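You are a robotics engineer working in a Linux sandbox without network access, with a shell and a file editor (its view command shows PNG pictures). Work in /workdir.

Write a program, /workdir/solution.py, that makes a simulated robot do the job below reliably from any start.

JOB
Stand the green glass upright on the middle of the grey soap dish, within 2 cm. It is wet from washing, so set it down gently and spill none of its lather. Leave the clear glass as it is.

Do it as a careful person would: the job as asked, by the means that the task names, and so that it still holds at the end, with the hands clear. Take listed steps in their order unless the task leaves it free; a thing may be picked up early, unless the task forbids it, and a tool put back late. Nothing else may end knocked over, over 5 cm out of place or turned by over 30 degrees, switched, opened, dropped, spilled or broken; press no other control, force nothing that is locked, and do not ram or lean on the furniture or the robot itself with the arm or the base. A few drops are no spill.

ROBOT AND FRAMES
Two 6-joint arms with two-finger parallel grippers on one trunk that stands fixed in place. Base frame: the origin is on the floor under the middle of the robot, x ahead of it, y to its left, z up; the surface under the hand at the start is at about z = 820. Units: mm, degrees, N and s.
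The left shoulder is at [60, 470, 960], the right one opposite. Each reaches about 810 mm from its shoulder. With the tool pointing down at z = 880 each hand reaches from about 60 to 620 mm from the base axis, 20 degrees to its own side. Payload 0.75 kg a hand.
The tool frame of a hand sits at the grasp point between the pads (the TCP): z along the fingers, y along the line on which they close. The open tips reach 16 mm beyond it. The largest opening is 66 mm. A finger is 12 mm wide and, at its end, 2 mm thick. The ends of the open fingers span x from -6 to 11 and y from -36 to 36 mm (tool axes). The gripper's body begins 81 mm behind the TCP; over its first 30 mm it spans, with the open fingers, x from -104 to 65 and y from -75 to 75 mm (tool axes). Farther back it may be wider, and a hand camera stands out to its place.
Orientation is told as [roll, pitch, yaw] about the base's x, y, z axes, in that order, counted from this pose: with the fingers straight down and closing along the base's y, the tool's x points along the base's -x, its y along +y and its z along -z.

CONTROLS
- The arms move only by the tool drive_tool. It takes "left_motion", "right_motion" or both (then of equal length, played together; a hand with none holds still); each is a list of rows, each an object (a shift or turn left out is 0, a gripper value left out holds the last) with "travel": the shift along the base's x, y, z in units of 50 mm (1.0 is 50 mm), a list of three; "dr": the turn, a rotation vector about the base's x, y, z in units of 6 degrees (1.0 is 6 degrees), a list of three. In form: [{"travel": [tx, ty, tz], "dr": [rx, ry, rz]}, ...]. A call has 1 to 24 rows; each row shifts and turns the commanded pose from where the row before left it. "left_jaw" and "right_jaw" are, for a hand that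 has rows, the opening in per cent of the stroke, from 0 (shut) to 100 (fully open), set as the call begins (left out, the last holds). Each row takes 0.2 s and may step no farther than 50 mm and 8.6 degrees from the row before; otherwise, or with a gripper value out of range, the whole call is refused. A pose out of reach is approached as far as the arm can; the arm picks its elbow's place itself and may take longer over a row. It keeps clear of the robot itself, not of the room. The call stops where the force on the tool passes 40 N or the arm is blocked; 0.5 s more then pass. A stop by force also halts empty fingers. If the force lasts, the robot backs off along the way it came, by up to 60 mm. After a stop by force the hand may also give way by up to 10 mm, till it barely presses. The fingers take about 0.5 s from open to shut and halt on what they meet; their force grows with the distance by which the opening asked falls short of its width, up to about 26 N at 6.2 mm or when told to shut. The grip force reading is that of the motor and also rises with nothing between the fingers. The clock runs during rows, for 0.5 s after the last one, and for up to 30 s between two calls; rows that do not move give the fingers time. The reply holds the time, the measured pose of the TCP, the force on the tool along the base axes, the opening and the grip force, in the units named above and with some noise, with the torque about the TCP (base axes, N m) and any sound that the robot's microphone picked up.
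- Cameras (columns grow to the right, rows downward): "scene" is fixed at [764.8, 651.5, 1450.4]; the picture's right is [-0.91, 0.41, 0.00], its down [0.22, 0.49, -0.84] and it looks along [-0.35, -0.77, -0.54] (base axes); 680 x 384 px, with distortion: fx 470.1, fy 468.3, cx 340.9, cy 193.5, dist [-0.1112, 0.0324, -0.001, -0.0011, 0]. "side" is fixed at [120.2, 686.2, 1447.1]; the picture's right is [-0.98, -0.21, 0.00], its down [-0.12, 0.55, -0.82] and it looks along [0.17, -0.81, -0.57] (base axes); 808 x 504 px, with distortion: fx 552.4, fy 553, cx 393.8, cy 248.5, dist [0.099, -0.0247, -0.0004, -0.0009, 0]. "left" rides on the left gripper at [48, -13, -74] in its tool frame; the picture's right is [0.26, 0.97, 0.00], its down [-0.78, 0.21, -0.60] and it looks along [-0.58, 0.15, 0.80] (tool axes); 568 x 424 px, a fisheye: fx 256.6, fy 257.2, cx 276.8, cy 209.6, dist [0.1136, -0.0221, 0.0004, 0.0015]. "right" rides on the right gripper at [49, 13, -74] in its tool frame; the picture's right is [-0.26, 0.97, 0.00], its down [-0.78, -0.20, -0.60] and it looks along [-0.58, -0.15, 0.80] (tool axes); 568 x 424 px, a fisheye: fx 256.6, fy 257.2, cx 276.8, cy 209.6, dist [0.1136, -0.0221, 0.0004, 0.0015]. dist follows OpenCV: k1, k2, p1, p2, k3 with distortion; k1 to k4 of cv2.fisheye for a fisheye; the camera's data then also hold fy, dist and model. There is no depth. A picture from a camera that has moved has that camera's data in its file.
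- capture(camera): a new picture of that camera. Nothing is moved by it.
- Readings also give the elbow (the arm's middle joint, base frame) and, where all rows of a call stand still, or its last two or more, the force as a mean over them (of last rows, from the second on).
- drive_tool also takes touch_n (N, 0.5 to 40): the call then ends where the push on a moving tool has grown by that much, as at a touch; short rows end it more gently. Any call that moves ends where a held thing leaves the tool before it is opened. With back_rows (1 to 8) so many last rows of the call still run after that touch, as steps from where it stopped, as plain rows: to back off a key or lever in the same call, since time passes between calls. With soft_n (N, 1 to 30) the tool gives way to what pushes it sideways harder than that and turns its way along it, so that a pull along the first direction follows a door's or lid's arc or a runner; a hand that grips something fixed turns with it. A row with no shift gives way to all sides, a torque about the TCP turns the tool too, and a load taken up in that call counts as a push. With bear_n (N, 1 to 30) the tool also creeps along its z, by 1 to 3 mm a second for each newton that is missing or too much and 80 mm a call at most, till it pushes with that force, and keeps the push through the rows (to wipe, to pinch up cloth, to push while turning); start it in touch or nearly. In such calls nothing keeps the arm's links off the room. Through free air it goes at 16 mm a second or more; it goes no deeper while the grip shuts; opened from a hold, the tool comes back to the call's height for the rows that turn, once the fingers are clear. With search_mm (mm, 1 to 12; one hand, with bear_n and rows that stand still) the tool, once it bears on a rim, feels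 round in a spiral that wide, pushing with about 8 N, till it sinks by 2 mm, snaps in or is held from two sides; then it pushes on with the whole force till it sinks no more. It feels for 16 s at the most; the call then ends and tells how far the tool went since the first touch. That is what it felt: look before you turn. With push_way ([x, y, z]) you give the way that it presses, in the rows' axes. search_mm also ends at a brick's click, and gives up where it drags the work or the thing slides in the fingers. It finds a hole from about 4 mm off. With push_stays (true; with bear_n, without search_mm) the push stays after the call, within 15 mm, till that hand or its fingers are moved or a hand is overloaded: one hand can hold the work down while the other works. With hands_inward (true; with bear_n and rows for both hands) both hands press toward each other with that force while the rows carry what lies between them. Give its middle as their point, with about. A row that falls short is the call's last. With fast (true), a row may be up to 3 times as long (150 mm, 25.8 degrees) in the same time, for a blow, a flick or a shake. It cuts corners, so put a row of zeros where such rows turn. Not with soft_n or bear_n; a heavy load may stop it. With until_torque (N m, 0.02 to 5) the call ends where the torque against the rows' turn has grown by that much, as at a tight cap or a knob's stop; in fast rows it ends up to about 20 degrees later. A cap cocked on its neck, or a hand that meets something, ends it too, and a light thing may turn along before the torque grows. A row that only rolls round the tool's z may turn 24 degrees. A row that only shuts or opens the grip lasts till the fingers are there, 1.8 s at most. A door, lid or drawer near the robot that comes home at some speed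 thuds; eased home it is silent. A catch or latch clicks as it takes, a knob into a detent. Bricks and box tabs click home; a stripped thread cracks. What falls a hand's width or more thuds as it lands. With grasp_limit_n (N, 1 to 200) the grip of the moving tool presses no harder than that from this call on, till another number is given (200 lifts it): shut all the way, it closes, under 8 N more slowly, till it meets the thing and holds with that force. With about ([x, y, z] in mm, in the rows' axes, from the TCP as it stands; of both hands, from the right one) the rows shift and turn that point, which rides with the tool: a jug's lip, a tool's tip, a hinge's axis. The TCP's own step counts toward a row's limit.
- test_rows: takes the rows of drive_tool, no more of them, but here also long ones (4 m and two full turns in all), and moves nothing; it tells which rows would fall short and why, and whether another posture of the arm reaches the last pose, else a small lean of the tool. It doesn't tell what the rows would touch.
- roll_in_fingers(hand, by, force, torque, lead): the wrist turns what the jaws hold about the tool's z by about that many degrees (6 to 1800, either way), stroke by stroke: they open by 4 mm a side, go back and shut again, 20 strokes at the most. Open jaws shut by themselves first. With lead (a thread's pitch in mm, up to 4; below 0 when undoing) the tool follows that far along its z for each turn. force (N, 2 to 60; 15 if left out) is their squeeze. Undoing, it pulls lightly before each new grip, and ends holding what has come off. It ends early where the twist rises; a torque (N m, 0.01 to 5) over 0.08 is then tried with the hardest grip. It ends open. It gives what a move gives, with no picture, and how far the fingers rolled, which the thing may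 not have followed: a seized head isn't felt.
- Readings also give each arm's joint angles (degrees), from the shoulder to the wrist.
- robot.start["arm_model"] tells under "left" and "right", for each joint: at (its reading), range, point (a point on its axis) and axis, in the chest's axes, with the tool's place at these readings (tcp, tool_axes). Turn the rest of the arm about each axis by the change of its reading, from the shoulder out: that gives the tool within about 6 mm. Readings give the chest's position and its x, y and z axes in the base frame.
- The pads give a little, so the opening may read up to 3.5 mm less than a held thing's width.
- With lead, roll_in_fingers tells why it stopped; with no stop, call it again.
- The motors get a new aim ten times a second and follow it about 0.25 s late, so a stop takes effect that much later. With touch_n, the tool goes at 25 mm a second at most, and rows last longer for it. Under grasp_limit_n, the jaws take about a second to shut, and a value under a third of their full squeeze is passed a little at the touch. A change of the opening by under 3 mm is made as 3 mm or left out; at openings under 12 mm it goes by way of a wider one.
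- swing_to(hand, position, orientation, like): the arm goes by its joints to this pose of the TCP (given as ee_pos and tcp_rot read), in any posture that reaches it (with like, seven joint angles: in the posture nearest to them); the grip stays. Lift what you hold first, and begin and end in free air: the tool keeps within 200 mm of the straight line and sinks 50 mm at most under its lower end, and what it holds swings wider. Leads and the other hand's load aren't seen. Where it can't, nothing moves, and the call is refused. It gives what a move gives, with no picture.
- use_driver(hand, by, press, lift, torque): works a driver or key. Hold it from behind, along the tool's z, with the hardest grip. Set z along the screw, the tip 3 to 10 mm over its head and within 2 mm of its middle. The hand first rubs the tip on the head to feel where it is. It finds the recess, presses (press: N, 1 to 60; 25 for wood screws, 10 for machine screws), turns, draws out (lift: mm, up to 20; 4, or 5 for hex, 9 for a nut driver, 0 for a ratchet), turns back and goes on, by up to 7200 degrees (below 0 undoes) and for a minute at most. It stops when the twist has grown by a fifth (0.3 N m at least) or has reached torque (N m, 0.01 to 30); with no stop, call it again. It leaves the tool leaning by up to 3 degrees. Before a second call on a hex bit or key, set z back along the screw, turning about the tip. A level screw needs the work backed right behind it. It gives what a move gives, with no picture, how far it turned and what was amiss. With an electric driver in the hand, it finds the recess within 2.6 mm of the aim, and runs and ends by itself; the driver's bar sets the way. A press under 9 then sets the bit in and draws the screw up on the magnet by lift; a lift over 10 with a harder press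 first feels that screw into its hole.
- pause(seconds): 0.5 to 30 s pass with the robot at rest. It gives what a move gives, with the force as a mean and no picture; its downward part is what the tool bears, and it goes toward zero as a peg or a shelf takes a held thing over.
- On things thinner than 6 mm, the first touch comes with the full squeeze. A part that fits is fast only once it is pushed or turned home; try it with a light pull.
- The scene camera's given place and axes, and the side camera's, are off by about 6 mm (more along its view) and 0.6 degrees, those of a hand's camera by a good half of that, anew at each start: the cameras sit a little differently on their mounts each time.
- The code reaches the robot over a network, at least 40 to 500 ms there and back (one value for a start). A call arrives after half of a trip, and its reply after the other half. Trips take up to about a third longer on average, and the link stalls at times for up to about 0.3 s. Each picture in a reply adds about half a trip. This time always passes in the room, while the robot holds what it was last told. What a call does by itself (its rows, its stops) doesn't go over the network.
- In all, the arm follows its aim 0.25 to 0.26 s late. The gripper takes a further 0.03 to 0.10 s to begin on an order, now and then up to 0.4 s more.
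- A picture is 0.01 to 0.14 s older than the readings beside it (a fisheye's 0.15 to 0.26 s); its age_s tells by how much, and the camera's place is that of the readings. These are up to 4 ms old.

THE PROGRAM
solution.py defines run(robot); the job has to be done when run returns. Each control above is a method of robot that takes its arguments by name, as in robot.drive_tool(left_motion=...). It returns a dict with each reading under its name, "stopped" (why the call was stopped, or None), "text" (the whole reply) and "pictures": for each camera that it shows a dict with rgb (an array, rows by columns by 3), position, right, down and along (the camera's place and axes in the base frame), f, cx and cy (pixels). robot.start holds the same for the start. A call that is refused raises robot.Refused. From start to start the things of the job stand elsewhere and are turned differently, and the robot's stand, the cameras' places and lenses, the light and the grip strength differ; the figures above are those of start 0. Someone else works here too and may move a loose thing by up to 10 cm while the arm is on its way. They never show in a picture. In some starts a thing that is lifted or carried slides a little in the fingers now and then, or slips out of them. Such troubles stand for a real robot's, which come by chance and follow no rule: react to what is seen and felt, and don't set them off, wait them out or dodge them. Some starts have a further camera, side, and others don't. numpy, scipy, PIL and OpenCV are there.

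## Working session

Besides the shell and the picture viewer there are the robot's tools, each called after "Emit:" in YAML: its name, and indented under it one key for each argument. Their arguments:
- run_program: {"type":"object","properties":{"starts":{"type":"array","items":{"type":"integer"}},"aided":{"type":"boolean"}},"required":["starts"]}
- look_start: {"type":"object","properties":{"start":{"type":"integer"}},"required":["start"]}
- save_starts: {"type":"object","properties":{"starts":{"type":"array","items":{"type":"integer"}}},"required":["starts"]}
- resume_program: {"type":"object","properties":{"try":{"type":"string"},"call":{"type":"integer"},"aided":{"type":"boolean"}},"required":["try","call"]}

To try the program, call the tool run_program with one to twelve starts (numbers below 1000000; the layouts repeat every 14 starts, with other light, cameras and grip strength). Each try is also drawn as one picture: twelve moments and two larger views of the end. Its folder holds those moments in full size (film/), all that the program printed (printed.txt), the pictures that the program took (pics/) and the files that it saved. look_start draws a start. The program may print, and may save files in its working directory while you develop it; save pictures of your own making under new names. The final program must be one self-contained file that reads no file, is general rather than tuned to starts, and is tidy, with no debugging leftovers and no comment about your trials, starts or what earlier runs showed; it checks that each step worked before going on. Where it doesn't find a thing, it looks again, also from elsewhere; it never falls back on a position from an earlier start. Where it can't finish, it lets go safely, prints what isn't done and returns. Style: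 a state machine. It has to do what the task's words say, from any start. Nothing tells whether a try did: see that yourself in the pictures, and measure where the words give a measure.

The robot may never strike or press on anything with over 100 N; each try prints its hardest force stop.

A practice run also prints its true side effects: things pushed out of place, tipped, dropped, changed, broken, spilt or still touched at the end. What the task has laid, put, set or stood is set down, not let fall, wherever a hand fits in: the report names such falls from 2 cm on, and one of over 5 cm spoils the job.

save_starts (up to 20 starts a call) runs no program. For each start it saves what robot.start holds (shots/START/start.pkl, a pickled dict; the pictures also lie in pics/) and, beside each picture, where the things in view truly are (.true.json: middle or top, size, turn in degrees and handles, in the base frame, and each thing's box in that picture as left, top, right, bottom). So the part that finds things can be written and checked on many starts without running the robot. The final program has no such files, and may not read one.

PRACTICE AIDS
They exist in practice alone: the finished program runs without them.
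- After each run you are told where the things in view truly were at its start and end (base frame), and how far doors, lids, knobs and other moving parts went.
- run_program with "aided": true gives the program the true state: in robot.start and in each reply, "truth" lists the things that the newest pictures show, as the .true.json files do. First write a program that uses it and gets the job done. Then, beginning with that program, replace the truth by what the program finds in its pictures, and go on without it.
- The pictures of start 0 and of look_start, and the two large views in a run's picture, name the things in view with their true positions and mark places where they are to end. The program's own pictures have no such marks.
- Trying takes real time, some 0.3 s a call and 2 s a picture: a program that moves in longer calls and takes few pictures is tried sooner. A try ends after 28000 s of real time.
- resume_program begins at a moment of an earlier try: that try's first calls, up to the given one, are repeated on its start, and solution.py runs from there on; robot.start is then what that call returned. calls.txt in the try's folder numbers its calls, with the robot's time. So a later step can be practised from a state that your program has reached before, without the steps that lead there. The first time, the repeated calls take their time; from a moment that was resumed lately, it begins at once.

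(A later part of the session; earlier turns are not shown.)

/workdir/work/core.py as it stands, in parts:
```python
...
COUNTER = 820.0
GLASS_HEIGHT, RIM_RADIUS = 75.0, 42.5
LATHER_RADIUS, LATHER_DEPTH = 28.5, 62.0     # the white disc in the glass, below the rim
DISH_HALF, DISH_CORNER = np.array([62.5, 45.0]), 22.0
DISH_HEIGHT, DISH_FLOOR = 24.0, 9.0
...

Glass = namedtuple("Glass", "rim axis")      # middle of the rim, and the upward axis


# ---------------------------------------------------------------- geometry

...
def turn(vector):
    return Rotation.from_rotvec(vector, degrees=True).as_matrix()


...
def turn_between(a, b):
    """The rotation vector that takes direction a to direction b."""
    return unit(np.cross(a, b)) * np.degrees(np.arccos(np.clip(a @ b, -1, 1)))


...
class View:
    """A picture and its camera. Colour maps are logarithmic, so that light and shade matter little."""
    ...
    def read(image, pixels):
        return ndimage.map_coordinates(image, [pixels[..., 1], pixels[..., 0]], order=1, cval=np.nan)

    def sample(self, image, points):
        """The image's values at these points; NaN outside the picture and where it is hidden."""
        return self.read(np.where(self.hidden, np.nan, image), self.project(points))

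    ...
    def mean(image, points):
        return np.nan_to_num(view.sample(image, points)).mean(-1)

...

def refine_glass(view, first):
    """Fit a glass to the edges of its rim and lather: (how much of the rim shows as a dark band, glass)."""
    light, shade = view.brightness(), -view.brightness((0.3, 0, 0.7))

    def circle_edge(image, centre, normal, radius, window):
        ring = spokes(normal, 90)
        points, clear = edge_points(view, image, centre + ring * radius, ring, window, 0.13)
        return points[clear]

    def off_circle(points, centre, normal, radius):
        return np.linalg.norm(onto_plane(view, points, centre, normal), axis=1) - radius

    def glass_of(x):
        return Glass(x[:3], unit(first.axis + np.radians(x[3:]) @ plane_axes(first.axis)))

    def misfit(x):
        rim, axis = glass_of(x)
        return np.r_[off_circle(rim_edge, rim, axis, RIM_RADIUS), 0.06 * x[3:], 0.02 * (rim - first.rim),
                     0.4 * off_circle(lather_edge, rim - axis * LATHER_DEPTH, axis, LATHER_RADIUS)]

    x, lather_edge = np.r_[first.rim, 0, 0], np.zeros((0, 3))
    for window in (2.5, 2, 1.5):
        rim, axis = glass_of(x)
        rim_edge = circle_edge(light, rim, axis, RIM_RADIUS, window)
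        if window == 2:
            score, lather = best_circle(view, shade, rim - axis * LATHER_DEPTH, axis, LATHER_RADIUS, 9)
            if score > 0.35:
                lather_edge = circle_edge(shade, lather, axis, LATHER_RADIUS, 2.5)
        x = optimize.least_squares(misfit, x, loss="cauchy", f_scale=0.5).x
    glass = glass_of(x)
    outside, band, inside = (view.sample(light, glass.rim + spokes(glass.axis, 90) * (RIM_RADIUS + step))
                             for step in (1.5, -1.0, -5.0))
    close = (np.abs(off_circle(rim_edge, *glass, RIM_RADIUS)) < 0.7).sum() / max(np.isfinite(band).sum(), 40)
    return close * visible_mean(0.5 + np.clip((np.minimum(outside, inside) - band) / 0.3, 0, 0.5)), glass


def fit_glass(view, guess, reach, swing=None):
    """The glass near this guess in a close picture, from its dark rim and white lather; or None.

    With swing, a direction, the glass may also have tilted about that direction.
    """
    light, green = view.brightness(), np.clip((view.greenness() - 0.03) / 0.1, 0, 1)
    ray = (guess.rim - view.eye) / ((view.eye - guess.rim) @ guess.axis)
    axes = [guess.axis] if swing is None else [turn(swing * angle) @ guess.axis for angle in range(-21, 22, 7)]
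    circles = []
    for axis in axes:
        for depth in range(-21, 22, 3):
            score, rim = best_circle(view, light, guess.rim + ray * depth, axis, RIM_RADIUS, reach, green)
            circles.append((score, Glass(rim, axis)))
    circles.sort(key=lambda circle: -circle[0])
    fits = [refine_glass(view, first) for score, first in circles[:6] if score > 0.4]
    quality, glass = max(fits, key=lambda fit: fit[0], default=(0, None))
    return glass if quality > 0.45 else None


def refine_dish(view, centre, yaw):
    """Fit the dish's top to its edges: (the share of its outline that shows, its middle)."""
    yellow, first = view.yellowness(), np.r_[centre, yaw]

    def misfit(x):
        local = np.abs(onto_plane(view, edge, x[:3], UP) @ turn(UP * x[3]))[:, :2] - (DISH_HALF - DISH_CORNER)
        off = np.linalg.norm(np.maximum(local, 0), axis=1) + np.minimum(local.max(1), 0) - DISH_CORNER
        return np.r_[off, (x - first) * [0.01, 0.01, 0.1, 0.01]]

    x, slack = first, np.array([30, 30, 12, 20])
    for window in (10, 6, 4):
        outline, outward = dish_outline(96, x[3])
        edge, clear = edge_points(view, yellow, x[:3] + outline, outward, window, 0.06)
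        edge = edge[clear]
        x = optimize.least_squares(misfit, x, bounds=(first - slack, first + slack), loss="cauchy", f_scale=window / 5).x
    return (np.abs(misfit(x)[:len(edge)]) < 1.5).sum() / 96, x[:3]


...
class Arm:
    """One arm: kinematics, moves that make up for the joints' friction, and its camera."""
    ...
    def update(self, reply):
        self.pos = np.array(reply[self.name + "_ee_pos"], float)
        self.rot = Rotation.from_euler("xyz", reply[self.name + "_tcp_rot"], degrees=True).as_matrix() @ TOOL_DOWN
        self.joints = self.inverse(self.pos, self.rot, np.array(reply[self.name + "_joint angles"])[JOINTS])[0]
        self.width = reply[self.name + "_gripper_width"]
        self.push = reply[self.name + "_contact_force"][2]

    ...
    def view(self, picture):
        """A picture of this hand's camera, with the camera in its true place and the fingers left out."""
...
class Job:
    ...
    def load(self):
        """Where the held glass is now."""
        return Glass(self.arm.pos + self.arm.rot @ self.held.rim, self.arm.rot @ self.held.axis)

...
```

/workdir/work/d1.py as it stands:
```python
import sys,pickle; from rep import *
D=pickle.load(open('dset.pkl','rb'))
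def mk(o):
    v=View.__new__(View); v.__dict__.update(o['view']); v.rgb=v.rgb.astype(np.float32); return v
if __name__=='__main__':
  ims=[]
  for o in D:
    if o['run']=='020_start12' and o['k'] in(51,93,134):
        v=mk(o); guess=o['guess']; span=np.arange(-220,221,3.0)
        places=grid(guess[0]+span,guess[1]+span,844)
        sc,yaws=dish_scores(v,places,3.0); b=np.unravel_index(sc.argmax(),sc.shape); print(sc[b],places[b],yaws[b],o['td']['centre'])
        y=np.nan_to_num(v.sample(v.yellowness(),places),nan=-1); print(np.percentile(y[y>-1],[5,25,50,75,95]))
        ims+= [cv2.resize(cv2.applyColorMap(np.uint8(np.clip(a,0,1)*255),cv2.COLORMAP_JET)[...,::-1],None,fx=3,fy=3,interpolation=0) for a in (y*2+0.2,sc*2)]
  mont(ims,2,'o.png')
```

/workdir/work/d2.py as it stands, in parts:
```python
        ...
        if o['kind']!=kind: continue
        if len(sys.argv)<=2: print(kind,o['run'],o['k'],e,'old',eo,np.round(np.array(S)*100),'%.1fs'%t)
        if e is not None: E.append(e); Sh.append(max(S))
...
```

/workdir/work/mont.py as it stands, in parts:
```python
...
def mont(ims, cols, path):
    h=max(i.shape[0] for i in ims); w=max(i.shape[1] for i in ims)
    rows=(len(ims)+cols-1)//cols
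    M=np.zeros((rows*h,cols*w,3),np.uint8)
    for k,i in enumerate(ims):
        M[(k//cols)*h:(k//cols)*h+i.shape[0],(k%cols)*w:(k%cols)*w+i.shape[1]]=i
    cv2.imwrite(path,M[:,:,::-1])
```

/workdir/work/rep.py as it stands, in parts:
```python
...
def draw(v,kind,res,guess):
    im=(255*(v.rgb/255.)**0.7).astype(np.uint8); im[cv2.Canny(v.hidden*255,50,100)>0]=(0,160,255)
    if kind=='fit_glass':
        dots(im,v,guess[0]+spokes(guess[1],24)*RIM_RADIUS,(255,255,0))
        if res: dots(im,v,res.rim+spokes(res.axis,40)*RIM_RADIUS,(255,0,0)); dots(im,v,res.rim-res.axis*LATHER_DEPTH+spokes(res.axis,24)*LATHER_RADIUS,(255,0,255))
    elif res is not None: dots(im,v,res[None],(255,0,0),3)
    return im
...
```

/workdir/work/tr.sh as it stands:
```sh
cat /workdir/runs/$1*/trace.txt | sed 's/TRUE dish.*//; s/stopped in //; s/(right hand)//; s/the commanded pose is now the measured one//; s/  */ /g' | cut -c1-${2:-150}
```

View /workdir/work/o.png

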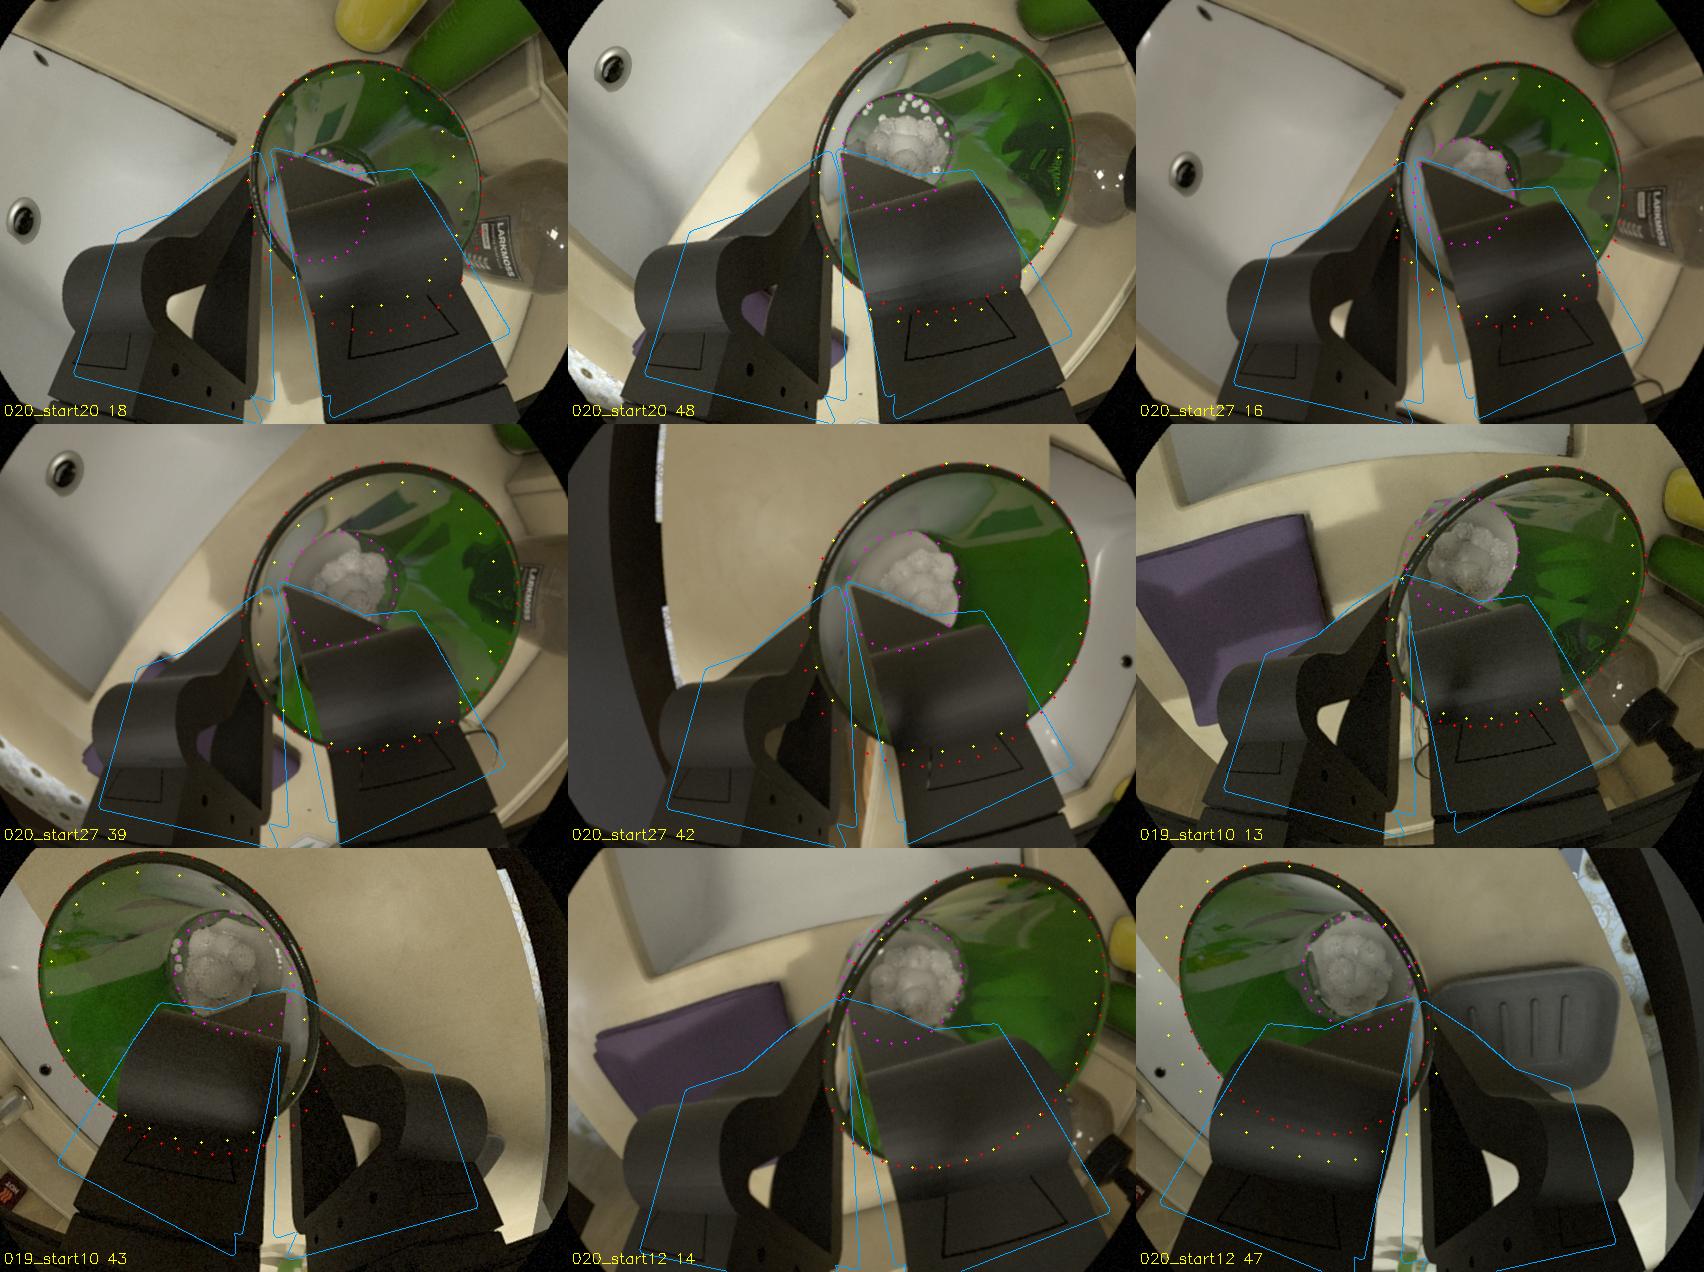

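```bash
cd /workdir/work; cat > gset.py <<'E'
import sys,glob,pickle; from rep import *
out=[]
for d in sorted(glob.glob('/workdir/runs/01[5-9]*')+glob.glob('/workdir/runs/02*')):
    run=d.split('/')[-1]
    try: st,log=pickle.load(open(d+'/log.pkl','rb'))
    except Exception as e: continue
    class F: start=st
    if 'arm_model' not in st: continue
    arms={h:Arm(F,h) for h in('left','right')}
    for i,e in enumerate(log):
        if e[0]=='capture': pic=list(e[2]['pictures'].values())[0]; k=i+1; tr=e[2].get('truth',[]); h=e[1]['camera']
        if e[0]=='drive_tool':
            for a in arms.values(): a.update(e[2])
        if e[0]=='fit_glass':
            a=arms[h]; v=a.view(pic); v.rgb=v.rgb.astype(np.uint8)
            tg=[t for t in tr if t['name']=='glass' and t['size'][2]==75]
            if not tg: continue
            if a.width>15:
                if e[2] is not None: g=Glass(*e[2]); stand=(g.rim-37.5*g.axis-tg[0]['centre'],g.axis); n=0
                kind='stand'
            else: n+=1; kind='lift' if n==1 else 'later'
            out.append(dict(run=run,k=k,kind=kind,view=v.__dict__,guess=e[1][2],reach=e[1][3],old=e[2],stand=stand,tg=tg[0],pos=a.pos,rot=a.rot,width=a.width,side=a.side))
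pickle.dump(out,open('gset.pkl','wb')); print(len(out),Counter(o['kind'] for o in out))
E
python gset.py
python - <<'E'
import sys; sys.path.insert(0,'/workdir/work')
from rep import *
G=pickle.load(open('/workdir/work/gset.pkl','rb'))
for o in G:
    if o['kind']=='lift' and o['old']:
        g=Glass(*o['old']); y=o['rot'][:,1]*o['side']*-1
        r=o['rot'].T@(g.rim-o['pos']); a=o['rot'].T@g.axis
        e=g.rim-37.5*g.axis-o['tg']['centre']-o['stand'][0]
        print(o['run'],o['k'],'w',o['width'],'ext %.1f'%(abs(r[1])-42.5*np.sqrt(1-a[1]**2)+o['width']/2),'lean %.1f'%np.degrees(abs(a[1])),'err',e,'tilt %.0f'%np.linalg.norm(turn_between(g.axis,o['stand'][1])),o['tg']['tilt'])
E
```

```text
329 Counter({'stand': 214, 'later': 60, 'lift': 55})
015_start1 13 w 3.2 ext -1.0 lean 9.9 err [-0.2 -0.2 -0.4] tilt 1 1
015_start1 40 w 4.0 ext -0.3 lean 10.0 err [-0.1  0.6  0.4] tilt 1 0
015_start3 16 w 4.8 ext 7.8 lean 12.7 err [ 5.3 -6.2 -5.8] tilt 5 5
015_start3 44 w 3.2 ext -3.9 lean 9.3 err [-3.1  3.1  1.9] tilt 2 3
015_start7 13 w 7.6 ext -3.8 lean 5.1 err [-1.1 -0.1  2.3] tilt 4 5
015_start7 41 w 2.7 ext -3.8 lean 9.6 err [-2.2  1.9  2.9] tilt 3 3
016_start13 14 w 11.5 ext 6.0 lean 22.6 err [-18.6   1.9  19.8] tilt 16 3
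016_start13 40 w 6.6 ext -0.9 lean 9.6 err [-1.1  0.8  0.3] tilt 4 13
016_start13 60 w 7.7 ext -0.8 lean 9.2 err [ 0.9  0.2 -0.5] tilt 14 16
016_start9 14 w 8.0 ext -1.8 lean 7.8 err [ 0.3 -0.7 -1.1] tilt 8 10
016_start9 43 w 2.7 ext -1.7 lean 8.7 err [-0.2  0.1 -0.1] tilt 1 1
018_start13 15 w 7.0 ext -2.2 lean 5.9 err [ 1.7 -0.9 -0.7] tilt 8 4
018_start13 38 w 5.6 ext -0.7 lean 7.9 err [ 0.6 -1.  -0.6] tilt 2 2
018_start13 66 w 3.8 ext -2.2 lean 11.2 err [-3.5  1.8  2.8] tilt 2 1
018_start6 17 w 8.7 ext 2.1 lean 19.2 err [ 2.1 -0.5 -3. ] tilt 2 1
018_start6 51 w 3.1 ext -5.3 lean 7.3 err [-2.2  1.8  2.3] tilt 9 9
018_start6 78 w 2.8 ext -2.9 lean 7.4 err [-0.   2.1 -0.1] tilt 1 1
018_start6 110 w 3.1 ext -1.4 lean 9.1 err [0.1 1.2 0.7] tilt 0 0
018_start7 15 w 8.1 ext -1.2 lean 8.5 err [-0.5 -0.2  0.5] tilt 1 2
018_start7 40 w 3.5 ext -2.9 lean 5.7 err [ 0.1 -0.3 -0.8] tilt 9 9
018_start7 71 w 4.1 ext -3.4 lean 9.6 err [-2.7  1.4  2.5] tilt 4 3
018_start9 14 w 8.0 ext -0.2 lean 13.4 err [-1.   0.1 -0.4] tilt 1 2
018_start9 38 w 4.9 ext -0.7 lean 9.1 err [ 0.5 -1.2 -0.6] tilt 3 3
018_start9 68 w 3.4 ext -3.1 lean 11.2 err [-3.8  3.9  3.3] tilt 3 1
019_start0 15 w 4.1 ext 0.3 lean 8.2 err [ 1.5 -0.5 -1.1] tilt 1 1
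019_start0 45 w 4.1 ext -2.1 lean 10.0 err [-2.4  1.8  1.9] tilt 2 2
019_start10 13 w 3.5 ext -1.3 lean 9.5 err [-0.5  0.8  0.7] tilt 1 2
019_start10 43 w 2.7 ext -4.0 lean 10.5 err [-4.1  4.8  3.9] tilt 1 5
019_start2 14 w 4.9 ext 0.1 lean 10.2 err [-0.3 -0.   0.6] tilt 1 3
019_start2 41 w 3.1 ext -1.3 lean 8.9 err [ 1.1  0.1 -0.8] tilt 1 1
019_start4 18 w 3.6 ext -1.7 lean 9.4 err [-1.1  0.   0.2] tilt 1 1
019_start4 46 w 2.7 ext -1.3 lean 7.7 err [ 1.1 -0.9 -1.8] tilt 4 3
019_start5 14 w 3.9 ext 0.1 lean 9.6 err [ 0.5 -0.1  0. ] tilt 3 2
019_start5 43 w 4.0 ext -0.1 lean 10.0 err [-0.7 -0.8  0.6] tilt 1 1
019_start8 13 w 4.0 ext -2.5 lean 11.3 err [-4.5  0.7  2.7] tilt 3 1
019_start8 42 w 4.0 ext -2.4 lean 11.4 err [-3.2  2.8  2.4] tilt 1 1
020_start11 18 w 7.8 ext 0.2 lean 13.5 err [-1.1  0.2 -0.3] tilt 3 5
020_start11 42 w 4.7 ext -2.0 lean 8.5 err [0.3 1.2 0.2] tilt 5 5
020_start11 75 w 4.2 ext -1.2 lean 11.5 err [-2.1  2.7  2.5] tilt 1 2
020_start11 117 w 4.2 ext -2.3 lean 10.9 err [-2.8  3.3  3.3] tilt 3 3
020_start12 14 w 3.1 ext -1.3 lean 10.8 err [-1.9 -0.5 -0.3] tilt 2 3
020_start12 44 w 4.4 ext -0.8 lean 9.1 err [-0.3 -0.1  0.2] tilt 2 1
020_start12 86 w 3.1 ext -4.5 lean 8.5 err [-2.6  2.1  3. ] tilt 1 3
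020_start12 127 w 3.5 ext -1.6 lean 8.6 err [-0.2 -0.  -0.8] tilt 0 1
020_start15 14 w 3.6 ext -1.0 lean 9.5 err [-0.3  0.3 -0. ] tilt 1 0
020_start15 46 w 3.9 ext -0.5 lean 10.1 err [0.4 0.3 0. ] tilt 2 2
020_start17 17 w 3.2 ext -2.6 lean 14.1 err [-6.6  3.2  4.7] tilt 6 9
020_start17 46 w 2.7 ext -2.8 lean 6.8 err [ 0.5  0.3 -0.4] tilt 4 3
020_start20 18 w 7.1 ext 1.6 lean 19.9 err [-9.3  2.5  7.1] tilt 3 10
020_start20 48 w 4.8 ext -0.6 lean 10.6 err [-0.6  0.1  0.1] tilt 6 9
020_start20 79 w 4.1 ext -1.0 lean 8.7 err [ 0.3  0.7 -0.2] tilt 1 0
020_start20 116 w 4.1 ext -1.0 lean 8.4 err [0.4 1.  0.9] tilt 0 0
020_start27 16 w 6.6 ext -1.3 lean 14.5 err [-6.3  3.3  5.7] tilt 4 5
020_start27 39 w 5.9 ext -4.3 lean 5.7 err [-2.5  1.1 -1.2] tilt 4 7
020_start27 68 w 3.8 ext 0.6 lean 8.8 err [ 1.1 -1.6 -0.9] tilt 2 1
```

```bash
cd /workdir/work; python - <<'E'
s=open('core.py').read()
s=s.replace('''def refine_glass(view, first):
    """Fit a glass to the edges of its rim and lather: (how much of the rim shows as a dark band, glass)."""''','''def soften(misses, scale):
    """Misses whose squares grow only slowly beyond this scale, so that stray edges count little."""
    return np.sign(misses) * scale * np.sqrt(np.log1p((misses / scale) ** 2))


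def refine_glass(view, first, pad):
    """Fit a glass to the edges of its rim and lather: (how much of the rim shows as a dark band, glass)."""''')
s=s.replace('''    def misfit(x):
        rim, axis = glass_of(x)
        return np.r_[off_circle(rim_edge, rim, axis, RIM_RADIUS), 0.06 * x[3:], 0.02 * (rim - first.rim),
                     0.4 * off_circle(lather_edge, rim - axis * LATHER_DEPTH, axis, LATHER_RADIUS)]
''','''    def off_pad(rim, axis):
        if pad is None:
            return []
        lean = np.arcsin(axis @ pad.normal)
        return [W[0] * ((rim - pad.point) @ pad.normal - RIM_RADIUS * np.cos(lean) + 0.6), W[1] * (np.degrees(lean) - FLARE)]

    def misfit(x):
        rim, axis = glass_of(x)
        edges = np.r_[off_circle(rim_edge, rim, axis, RIM_RADIUS),
                      0.4 * off_circle(lather_edge, rim - axis * LATHER_DEPTH, axis, LATHER_RADIUS)]
        return np.r_[soften(edges, 0.5), off_pad(rim, axis), 0.06 * x[3:], 0.02 * (rim - first.rim)]
''')
s=s.replace('x = optimize.least_squares(misfit, x, loss="cauchy", f_scale=0.5).x','x = optimize.least_squares(misfit, x).x')
s=s.replace('''def fit_glass(view, guess, reach, swing=None):''','''def fit_glass(view, guess, reach, pad=None):''')
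s=s.replace('''    With swing, a direction, the glass may also have tilted about that direction.
''','''    A held glass has its wall against a finger's pad, and may have swung about that pad's normal.
''')
s=s.replace("axes = [guess.axis] if swing is None else [turn(swing * angle) @ guess.axis for angle in range(-21, 22, 7)]","axes = [guess.axis] if pad is None else [turn(pad.normal * angle) @ guess.axis for angle in range(-21, 22, 7)]")
s=s.replace("refine_glass(view, first) for score","refine_glass(view, first, pad) for score")
s=s.replace('''Glass = namedtuple("Glass", "rim axis")      # middle of the rim, and the upward axis
''','''Glass = namedtuple("Glass", "rim axis")      # middle of the rim, and the upward axis
Pad = namedtuple("Pad", "point normal")      # of the finger outside the glass
W = [1.0, 0.3]
''')
s=s.replace('GLASS_HEIGHT, RIM_RADIUS = 75.0, 42.5\n','GLASS_HEIGHT, RIM_RADIUS, FLARE = 75.0, 42.5, 9.3\n')
s=s.replace('DISH_HALF, DISH_CORNER = np.array([62.5, 45.0]), 22.0','DISH_HALF, DISH_CORNER = np.array([61.8, 44.3]), 23.5')
s=s.replace('''        return np.r_[off, (x - first) * [0.01, 0.01, 0.1, 0.01]]''','''        return np.r_[soften(off, window / 5), (x - first) * [0.01, 0.01, 0.1, 0.01]]''')
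s=s.replace('''bounds=(first - slack, first + slack), loss="cauchy", f_scale=window / 5).x
    return (np.abs(misfit(x)[:len(edge)]) < 1.5).sum() / 96, x[:3]''','''bounds=(first - slack, first + slack)).x
    return (np.abs(misfit(x)[:len(edge)]) < 1).sum() / 96, x[:3]''')
open('core.py','w').write(s)
E
cat > g2.py <<'E'
from rep import *
import core, multiprocessing as mp
G=pickle.load(open('gset.pkl','rb'))
def mk(o):
    v=View.__new__(View); v.__dict__.update(o['view']); v.rgb=v.rgb.astype(np.float32); return v
RG=core.refine_glass
def one(o):
    Q=[0]
    def r(*a): x=RG(*a); Q.append(x[0]); return x
    core.refine_glass=r
    n=-o['side']*o['rot'][:,1]; pad=Pad(o['pos']-n*o['width']/2,n) if o['kind']!='stand' else None
    t=time.time(); g=core.fit_glass(mk(o),Glass(*o['guess']),o['reach'],pad)
    return g and tuple(g),max(Q),time.time()-t
if __name__=='__main__':
    kind=sys.argv[1]; core.W[:]=[float(a) for a in sys.argv[2:4]]; verbose=len(sys.argv)>4
    S=[o for o in G if o['kind']==kind]; R=mp.Pool(2).map(one,S); E=[];T=[]
    for o,(g,q,t) in zip(S,R):
        if g is None: print('NONE',o['run'],o['k'],q); continue
        g=Glass(*g); e=g.rim-37.5*g.axis-o['tg']['centre']-o['stand'][0]; tl=np.linalg.norm(turn_between(g.axis,o['stand'][1])); E.append(e); T.append(tl-o['tg']['tilt'])
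        if verbose and (np.abs(e).max()>2.2 or abs(T[-1])>3): print(o['run'],o['k'],e,'q%.2f tilt %.0f/%d %.1fs'%(q,tl,o['tg']['tilt'],t))
    E=np.array(E); n=np.linalg.norm(E,axis=1); print(core.W,'mean',E.mean(0),'median %.2f p90 %.2f max %.1f'%(np.median(n),np.percentile(n,90),n.max()),'tilt rms %.1f'%np.sqrt(np.mean(np.square(T))),'q %.2f'%np.mean([r[1] for r in R]))
E
python g2.py lift 0 0; python g2.py lift 1 0.3 v;  python g2.py lift 2 0.3; python g2.py lift 2 0.8 ; python g2.py lift 1 0.1; python d2.py 0 0.7 23.5
```

```text
[0.0, 0.0] mean [-1.3  0.7  1. ] median 1.37 p90 7.02 max 27.3 tilt rms 3.0 q 0.77
015_start3 16 [-7.   3.7  8. ] q0.53 tilt 7/5 1.0s
015_start3 44 [-2.5  2.9  1.8] q0.83 tilt 1/3 0.9s
015_start7 13 [-1.1 -0.2  2.5] q0.76 tilt 1/5 0.8s
015_start7 41 [-1.3  1.3  2.5] q0.80 tilt 2/3 0.8s
NONE 016_start13 14 0.39731816295411126
016_start13 40 [-1.1  0.7  0.3] q0.80 tilt 4/13 1.0s
018_start13 15 [ 1.6 -0.9 -0.7] q0.88 tilt 8/4 0.6s
018_start13 66 [-3.2  1.7  2.8] q0.81 tilt 2/1 0.8s
018_start6 17 [ 3.3 -1.3 -4.5] q0.81 tilt 4/1 0.8s
018_start7 71 [-1.7  1.7  2.7] q0.77 tilt 1/3 1.1s
018_start9 68 [-3.3  3.5  3.2] q0.77 tilt 3/1 0.8s
019_start10 43 [-2.5  5.1  4.4] q0.60 tilt 3/5 1.0s
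019_start8 13 [-4.   0.5  2.6] q0.58 tilt 3/1 0.9s
019_start8 42 [-2.8  2.6  2.3] q0.79 tilt 1/1 0.9s
020_start11 75 [-1.8  2.4  2.2] q0.84 tilt 1/2 0.8s
020_start11 117 [-1.4  2.6  2.3] q0.70 tilt 2/3 0.9s
020_start12 86 [-2.   3.2  4.4] q0.60 tilt 4/3 0.9s
020_start17 17 [-6.3  3.2  4.6] q0.65 tilt 6/9 0.8s
020_start27 16 [-4.5  2.2  3.8] q0.62 tilt 3/5 1.0s
020_start27 39 [-2.7  0.   0.4] q0.54 tilt 2/7 1.0s
[1.0, 0.3] mean [-0.8  0.6  0.7] median 1.48 p90 5.76 max 11.2 tilt rms 2.1 q 0.75
NONE 016_start13 14 0.41749493971776586
[2.0, 0.3] mean [-0.7  0.6  0.7] median 1.43 p90 4.24 max 10.8 tilt rms 2.4 q 0.71
NONE 016_start13 14 0.40880388684795815
[2.0, 0.8] mean [-0.2  0.2  0.2] median 1.18 p90 3.50 max 9.7 tilt rms 2.5 q 0.74
[1.0, 0.1] mean [-1.2  0.8  1.1] median 1.52 p90 6.24 max 17.5 tilt rms 3.0 q 0.74
sight 32 mean [0.9 0.4 0.3] rms [3.9 3.1 1.9] share 0.625
over 8 mean [-0.2  0.2 -0.2] rms [2.  1.1 1.4] share 0.359
verify 23 mean [-0.9  0.5 -0.6] rms [1.1 0.8 2. ] share 0.555
```

```bash
cd /workdir/work; python g2.py lift 2 0.8 v; python g2.py lift 1.5 0.6;  python g2.py later 1.5 0.6; python g2.py later 0 0; python g2.py stand 0 0
```

```text
015_start3 44 [-1.5  2.3  1.5] q0.60 tilt 1/3 0.8s
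015_start7 13 [-1.2 -0.4  2.7] q0.64 tilt 0/5 0.9s
NONE 016_start13 14 0.40880388684795815
016_start13 40 [-1.3  0.7  0.4] q0.80 tilt 3/13 1.0s
018_start13 66 [-2.8  1.3  2.4] q0.80 tilt 2/1 0.9s
018_start6 17 [ 5.7 -2.9 -7.3] q0.61 tilt 9/1 0.9s
018_start7 40 [-0.5 -1.  -0.2] q0.64 tilt 6/9 1.1s
018_start9 68 [-2.3  3.1  2.8] q0.75 tilt 3/1 0.8s
019_start10 43 [-1.1  2.   1.4] q0.60 tilt 1/5 1.0s
019_start8 13 [-3.5  0.8  2.1] q0.57 tilt 3/1 0.8s
019_start8 42 [-2.3  2.   1.8] q0.78 tilt 1/1 0.9s
020_start12 86 [-1.3  2.1  3.5] q0.56 tilt 3/3 1.2s
020_start17 17 [ 1.1 -2.  -2.4] q0.64 tilt 6/9 1.0s
020_start27 39 [-2.7 -0.2  0.6] q0.50 tilt 1/7 0.9s
[2.0, 0.8] mean [-0.2  0.2  0.2] median 1.18 p90 3.50 max 9.7 tilt rms 2.5 q 0.74
NONE 016_start13 14 0.39976450826417326
[1.5, 0.6] mean [-0.5  0.4  0.4] median 1.40 p90 4.25 max 8.3 tilt rms 2.4 q 0.74
[1.5, 0.6] mean [-0.1 -0.1  0.5] median 2.30 p90 5.25 max 12.2 tilt rms 1.5 q 0.78
[0.0, 0.0] mean [-0.7 -0.   1. ] median 2.70 p90 7.07 max 14.3 tilt rms 1.5 q 0.80
NONE 015_start6 8 0.18996569667222918
NONE 016_start13 46 0
NONE 016_start13 77 0
NONE 016_start13 81 0
NONE 016_start13 81 0
NONE 016_start13 89 0
NONE 016_start13 89 0
NONE 016_start13 102 0.37987400942076643
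NONE 016_start13 102 0.37987400942076643
NONE 016_start13 113 0.20267377170166492
NONE 016_start13 113 0.20267377170166492
NONE 016_start13 121 0.2222222222222222
NONE 016_start13 121 0.2222222222222222
NONE 016_start20 8 0.18994215402588088
NONE 016_start34 8 0.15473620012831868
[0.0, 0.0] mean [ 0.  0. -0.] median 0.00 p90 0.08 max 0.6 tilt rms 0.9 q 0.81
```

```bash
cd /workdir/work; cat > g3.py <<'E'
from g2 import *
ims=[];seen=set()
for o in G:
    if (o['run'],o['k']) in [('015_start6',8)]+[('016_start13',k) for k in (46,77,81,89,102,113,121)] and (o['run'],o['k']) not in seen:
        seen.add((o['run'],o['k'])); im=draw(mk(o),'fit_glass',None,o['guess']); cv2.putText(im,f"{o['run']} {o['k']} {o['tg']['centre']} t{o['tg']['tilt']}",(3,415),0,0.6,(255,255,0),1); ims.append(cv2.resize(im,None,fx=.7,fy=.7)); print(o['k'],o['guess'][0],o['reach'],o['tg']['centre'],o['pos'])
mont(ims,4,'o.png')
E
python g3.py; sh tr.sh 016_start13 120 | grep -v '^ *[0-9.]* goal' | sed -n 12,75p
```

```text
8 [ 786.7 -395.3  881.3] 25 [819.0, -385.0, 857.0] [ 771.5 -366.4  889.6]
46 [ 725.7 -369.   895. ] 35 [774.0, -373.0, 857.0] [ 664.2 -363.1  957.4]
77 [ 696.8 -383.2  894.5] 25 [696.0, -382.0, 857.0] [ 423.1 -421.1  841.3]
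81 [ 696.8 -383.2  894.5] 35 [696.0, -382.0, 857.0] [ 246.6 -444.1  836.9]
89 [ 708. -382.  895.] 35 [696.0, -382.0, 857.0] [ 245.8 -444.3  836.8]
102 [ 695.3 -379.3  892. ] 35 [696.0, -382.0, 857.0] [ 527.2 -206.5 1126. ]
113 [ 702. -382.  895.] 35 [696.0, -382.0, 857.0] [ 468.9 -175.6 1145.3]
121 [ 708. -382.  895.] 35 [696.0, -382.0, 857.0] [ 400.8 -159.2 1163.7]
 24.7 cap 14 right TRUE glass [772.0, -394.0, 862.0] tilt 3 
 24.7 glass q0.88 mid [ 752.3 -393.9 881.9] axis [ -5.2 -17.5] d [ -7. -5.3 -15.9]
 24.7 ALIGN right [ 733.6 -369. 912.8] w 11.5 tilt 40 elbow 55
 27.1 STOP row 1 : the held thing left the tool; | time_s: 27.1
left_ee_pos: [297.8, 311.2, 1068.0]
left_tcp_rot: [-0.8, -0.4, 0.1]
left_contact_force: [5.1, -2.2, 4.6]
left_ft_torque: [0.18, 0.42, 0.02]
left_gripper_width: 66.1
left_gripper_force: 0.1
left_joint angles: [33.4, -14.3, 0.0, 103.9, 0.4, 89.7, 33.5]
left_elbow: [45.8, 479.1, 1265.1]
ri
 27.1 RECOVER right [ 734.3 -369.5 916.1] w 0.0 tilt 40 elbow 55
 30.4 PLAN right [ 701.5 -381.5 979.7] w 0.0 tilt 40 elbow 68
 30.4 APPROACH right [ 701.5 -381.5 979.7] w 0.0 tilt 30 elbow 68
 32.2 cap 20 right TRUE glass [775.0, -392.0, 857.0] tilt 0 
 32.2 glass q0.89 mid [ 776.6 -393.8 857.1] axis [-1.5 -0.5] d [23. 10.3 0.1]
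 32.2 PLAN right [ 682.3 -393.2 953.2] w 36.0 tilt 30 elbow 62
 32.2 APPROACH right [ 682.3 -393.2 953.2] w 36.0 tilt 40 elbow 62
 34.8 cap 23 right TRUE glass [775.0, -392.0, 857.0] tilt 0 
 34.8 glass q0.86 mid [ 776.2 -394.5 857.3] axis [-1.7 -0.7] d [-0.5 -0.9 0.2]
 34.8 STRADDLE right [ 697.9 -384.2 936.8] w 36.0 tilt 40 elbow 69
 39.7 cap 27 right TRUE glass [775.0, -392.0, 857.0] tilt 0 
 39.7 glass q0.82 mid [ 775.2 -394.1 856.6] axis [-2. -1.] d [-1.2 0.3 -0.8]
 43.1 cap 31 right TRUE glass [770.0, -394.0, 860.0] tilt 7 
 43.1 glass q0.76 mid [ 770.1 -396.4 860. ] axis [-6.8 -2.1] d [-8.3 -3. 3.1]
 46.6 cap 35 right TRUE glass [768.0, -394.0, 861.0] tilt 10 
 46.6 glass q0.83 mid [ 768.6 -397.1 861.1] axis [-9.8 -2.6] d [-3.5 -1. 0.8]
 48.6 GRIP right [ 741.4 -368.8 877.8] w 36.0 tilt 40 elbow 55
 51.6 LIFT right [ 740.9 -370. 878.4] w 7.3 tilt 40 elbow 55
 51.6 held [ 8.9 40. -8.9] [ 28.5 8.7 -48.9]
 54.0 cap 40 right TRUE glass [763.0, -395.0, 890.0] tilt 13 
 54.0 glass q0.80 mid [ 762.5 -397.3 890.4] axis [-11.7 -5.8] d [-4.2 -0.7 -3.2]
 54.0 CARRY right [ 738.1 -370.2 910.3] w 6.6 tilt 40 elbow 53
 57.3 STOP row 4 : the held thing left the tool; | time_s: 57.3
left_ee_pos: [297.5, 311.1, 1067.4]
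left_tcp_rot: [-0.8, -0.5, 0.0]
left_contact_force: [1.8, -0.4, 0.5]
left_ft_torque: [0.0, 0.1, -0.01]
left_gripper_width: 66.1
left_gripper_force: 0.0
left_joint angles: [33.5, -14.5, 0.0, 104.2, 0.4, 89.5, 33.5]
left_elbow: [46.0, 479.9, 1265.1]
rig
 57.3 RECOVER right [ 706.6 -339.3 920. ] w 0.0 tilt 40 elbow 64
 60.8 PLAN right [ 671.2 -354.9 975.9] w 0.0 tilt 40 elbow 74
 60.8 APPROACH right [ 671.2 -354.9 975.9] w 0.0 tilt 20 elbow 74
 63.0 cap 46 right TRUE glass [774.0, -373.0, 857.0] tilt 0 
 63.0 glass q0.00 NONE
 63.0 glass q0.85 mid [ 775.2 -373.5 856.8] axis [-1.3 -0.4] d [48.7 -4.7 -0.2]
 63.0 PLAN right [ 664.2 -363.1 957.4] w 36.0 tilt 20 elbow 53
 63.0 APPROACH right [ 664.2 -363.1 957.4] w 36.0 tilt 40 elbow 53
 66.5 cap 50 right TRUE glass [774.0, -373.0, 857.0] tilt 0 
 66.5 glass q0.87 mid [ 775.4 -375.3 857.2] axis [-1.6 -0.7] d [-0. -2. 0.4]
 66.5 STRADDLE right [ 694.6 -367.4 938.4] w 36.0 tilt 40 elbow 70
 71.5 cap 54 right TRUE glass [773.0, -373.0, 858.0] tilt 2 
 71.5 glass q0.80 mid [ 772.9 -374.9 857.8] axis [-2.6 -1.2] d [-3.2 -0. 0.5]
 75.1 GRIP right [ 748.4 -347.5 870.6] w 36.0 tilt 40 elbow 49
 77.5 LIFT right [ 748.8 -348.2 870.8] w 10.1 tilt 40 elbow 49
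 77.5 held [ 13. 40.6 -11.3] [ 33.5 11.5 -45. ]
 80.1 cap 60 right TRUE glass [756.0, -376.0, 894.0] tilt 16 
 80.1 glass q0.86 mid [ 757. -377.7 893.3] axis [-14.7 -8.1] d [-11.4 -4. -1.6]
 80.1 ALIGN right [ 735.7 -350.4 906.7] w 7.7 tilt 40 elbow 52
```

View /workdir/work/o.png

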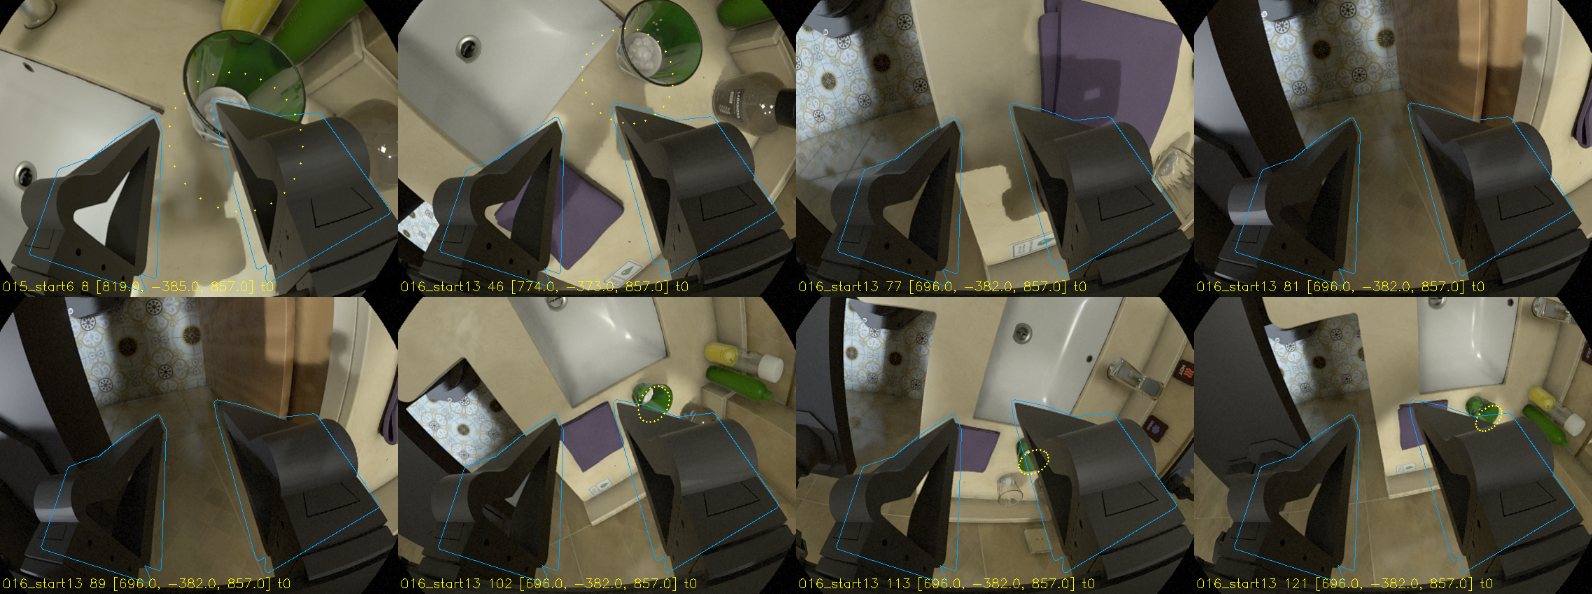

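```bash
cd /workdir/work; python - <<'E'
s=open('core.py').read()
def rep(a,b):
    global s
    assert s.count(a)==1,(a,s.count(a)); s=s.replace(a,b)
rep("W = [1.0, 0.3]\n","")
rep("[W[0] * ((rim - pad.point) @ pad.normal - RIM_RADIUS * np.cos(lean) + 0.6), W[1] * (np.degrees(lean) - FLARE)]",
    "[1.5 * (gap + 0.6), 0.5 * (np.degrees(lean) - FLARE)]")
rep("        lean = np.arcsin(axis @ pad.normal)\n","        lean = np.arcsin(axis @ pad.normal)\n        gap = (rim - pad.point) @ pad.normal - RIM_RADIUS * np.cos(lean)\n")
rep('''    """Fit the dish's top to its edges: (the share of its outline that shows, its middle)."""''',
    '''    """Fit the dish's top to its edges: (the share of its outline that shows less that which is missing, its middle)."""''')
rep('''    return (np.abs(misfit(x)[:len(edge)]) < 1).sum() / 96, x[:3]''','''    shown = (np.abs(misfit(x)[:len(edge)]) < 1).sum()
    unhidden = np.isfinite(view.sample(yellow, x[:3] + outline + 5 * outward) + view.sample(yellow, x[:3] + outline - 5 * outward))
    return (shown - max(unhidden.sum() - shown, 0)) / 96, x[:3]''')
open('core.py','w').write(s)
E
sed -i "s/np.round(np.array(S)\*100)/np.round(np.array(S)*100).astype(int)/; s/,'old',eo//" d2.py; python d2.py 0 | cut -c1-100
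```

```text
sight 015_start1 43 [-4.4 -2.9 -0.1] [66 66 66 56 18] 0.6s
sight 015_start3 47 [-1.2 -3.8 -2.1] [ 71  71  71 -41  70] 0.3s
sight 015_start7 44 [ 1.6  0.9 -0.7] [64 61 64  4 61] 0.6s
sight 016_start9 46 [2.9 3.3 0.6] [62 62 62 60  0] 0.5s
sight 018_start13 69 [ 1.2 -3.4 -2.6] [75 76 76 47 40] 0.8s
sight 018_start6 81 [7.3 6.4 5.6] [64 64 64 39 38] 0.7s
sight 018_start7 74 [0.8 1.7 0.5] [58 62 62 62  7] 0.6s
sight 018_start9 71 [2.6 3.1 1.9] [62 62 62 61 -8] 0.6s
sight 018_start9 75 [2.5 3.2 1.5] [ 61  61  61  60 -18] 0.6s
sight 019_start0 48 [-3.2 -4.2 -0.6] [79 80 80 55 28] 0.6s
sight 019_start0 56 [-2.9 -3.9 -0.7] [74 74 72 22 51] 0.7s
sight 019_start10 46 [ 8.2  1.9 -3.3] [52 52 14 52 43] 0.6s
sight 019_start2 44 [ 2.2  2.3 -1.9] [56 57 56 10 35] 0.6s
sight 019_start2 48 [ 2.7  3.3 -0.1] [68 67 67 21 50] 0.6s
sight 019_start4 49 [-9.  -4.2  2.4] [54 54 56 18 10] 0.7s
sight 019_start5 46 [-0.6 -2.9  1. ] [64 64 64 -6 39] 0.6s
sight 019_start8 45 [ 0.2 -3.7 -2.2] [62 62 62 59 -9] 0.6s
sight 020_start11 78 [7.6 2.6 2.1] [52 50 50 17 24] 0.6s
sight 020_start11 82 [5.8 3.7 2.3] [ 59  59  59  10 -12] 0.6s
sight 020_start12 47 [-1.5  2.1  0.4] [56 56 56 20 56] 0.5s
sight 020_start12 51 [1.1 1.6 2.2] [66 65 65 64 -1] 0.6s
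sight 020_start12 59 [0.5 2.2 1.6] [57 57 15 57 16] 0.6s
sight 020_start12 89 [ 0.9  0.7 -0.5] [54 54 12 56  8] 0.6s
sight 020_start12 93 [ 1.8  0.5 -0.1] [ 56  58  58  58 -42] 0.6s
sight 020_start12 101 [ 1.   2.2 -0. ] [54 54 17 54 17] 0.5s
sight 020_start12 130 [ 0.8  2.2 -0.2] [57 57 14 57 15] 0.5s
sight 020_start12 134 [ 1.4  1.5 -0.2] [60 61 61 16 61] 0.5s
sight 020_start15 49 [-4.3 -3.2 -0.8] [ 62  64  65  42 -30] 0.8s
sight 020_start17 49 [-3.8 -2.9  0.7] [72 72 73 19 -9] 0.4s
sight 020_start20 82 [7.1 6.1 4.3] [60 60 60 57 25] 0.6s
sight 020_start27 71 [ 1.7 -3.1 -2.2] [57 57 57 31 23] 0.4s
sight 020_start27 75 [-3.2 -0.7  1.6] [55 53 55 26 20] 0.6s
sight 32 mean [0.9 0.4 0.3] rms [3.9 3.1 1.9] share 0.622
over 020_start11 88 [-2.1 -0.4  0.2] [25 26 17 20 19] 0.5s
over 020_start11 121 [ 0.9  1.6 -0.1] [25 26 25 19 18] 0.6s
over 020_start12 139 [-2.2  0.2  0.6] [46 29 46 27 45] 0.5s
over 020_start15 55 [ 2.  -0.4 -0.6] [44  9 29 31  0] 0.6s
over 020_start17 55 [-0.5 -0.7  0.5] [46 46 45 15 31] 0.5s
over 020_start20 88 [-1.7  2.2  0.8] [29 30 -1  4 29] 0.4s
over 020_start20 119 [-1.4  0.3  0.7] [35 32 30 35 14] 0.5s
over 020_start27 81 [ 3.6 -1.2 -3.5] [34 14 22 34 21] 0.3s
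over 8 mean [-0.2  0.2 -0.2] rms [2.  1.1 1.4] share 0.359
verify 015_start1 59 [-0.2 -0.2 -1.2] [56 56 56 20 32] 0.7s
verify 015_start3 63 [-0.7  0.1 -0.2] [47 47 47 46 27] 0.3s
verify 015_start7 61 [-0.6  0.4  0.4] [ 59  59   7  59 -28] 0.7s
verify 016_start9 62 [-0.4  0.6 -0.6] [48 49 48 27 49] 0.6s
verify 018_start13 84 [-0.3  0.1 -2.1] [60 60 57 36  5] 0.6s
verify 018_start6 96 [-1.7  1.6 -4. ] [59 57 61 11 -1] 0.7s
verify 018_start6 123 [-0.8 -0.3 -3.7] [49 49 49  5 -6] 0.8s
verify 018_start7 91 [-0.4 -0.1 -2.1] [ 58  58  12 -28  58] 0.8s
verify 018_start9 92 [-0.8  0.8  1.5] [49 50 50 30 50] 0.6s
verify 019_start0 71 [-1.5  0.1 -0.6] [58 58 58 59 -3] 0.7s
verify 019_start10 61 [-1.7  1.  -0.6] [53 54 56 49 -9] 0.6s
verify 019_start2 64 [-0.4  0.4  0.4] [50 50 51 -1 36] 0.5s
verify 019_start4 67 [-2.   0.9  2.3] [57 56 57 56 21] 0.7s
verify 019_start5 62 [ 0.   0.9 -1.2] [48 48 15 49  0] 0.6s
verify 019_start8 61 [-0.3  0.6 -1. ] [56 25 57 57 -7] 0.7s
verify 020_start11 102 [-1.6  1.2  0.4] [54 56 52  3 56] 0.6s
verify 020_start11 134 [-1.7  1.8  2.9] [64 64 60 64 15] 0.5s
verify 020_start12 153 [-0.9 -0.4  2. ] [49 49 49 16 49] 0.6s
verify 020_start15 68 [-1.5  0.3  0.5] [56 57 57 38 -4] 0.6s
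verify 020_start17 67 [-0.7  0.2  1.2] [43 43 43 25 -4] 0.4s
verify 020_start20 101 [-1.3  1.3 -2. ] [59 59 58 -3  5] 0.5s
verify 020_start20 132 [-0.4  0.7 -3.2] [60 60 61  6 -1] 0.6s
verify 020_start27 95 [-0.3  0.  -3. ] [ 53  -1  44  54 -19] 0.6s
verify 23 mean [-0.9  0.5 -0.6] rms [1.1 0.8 2. ] share 0.550
```

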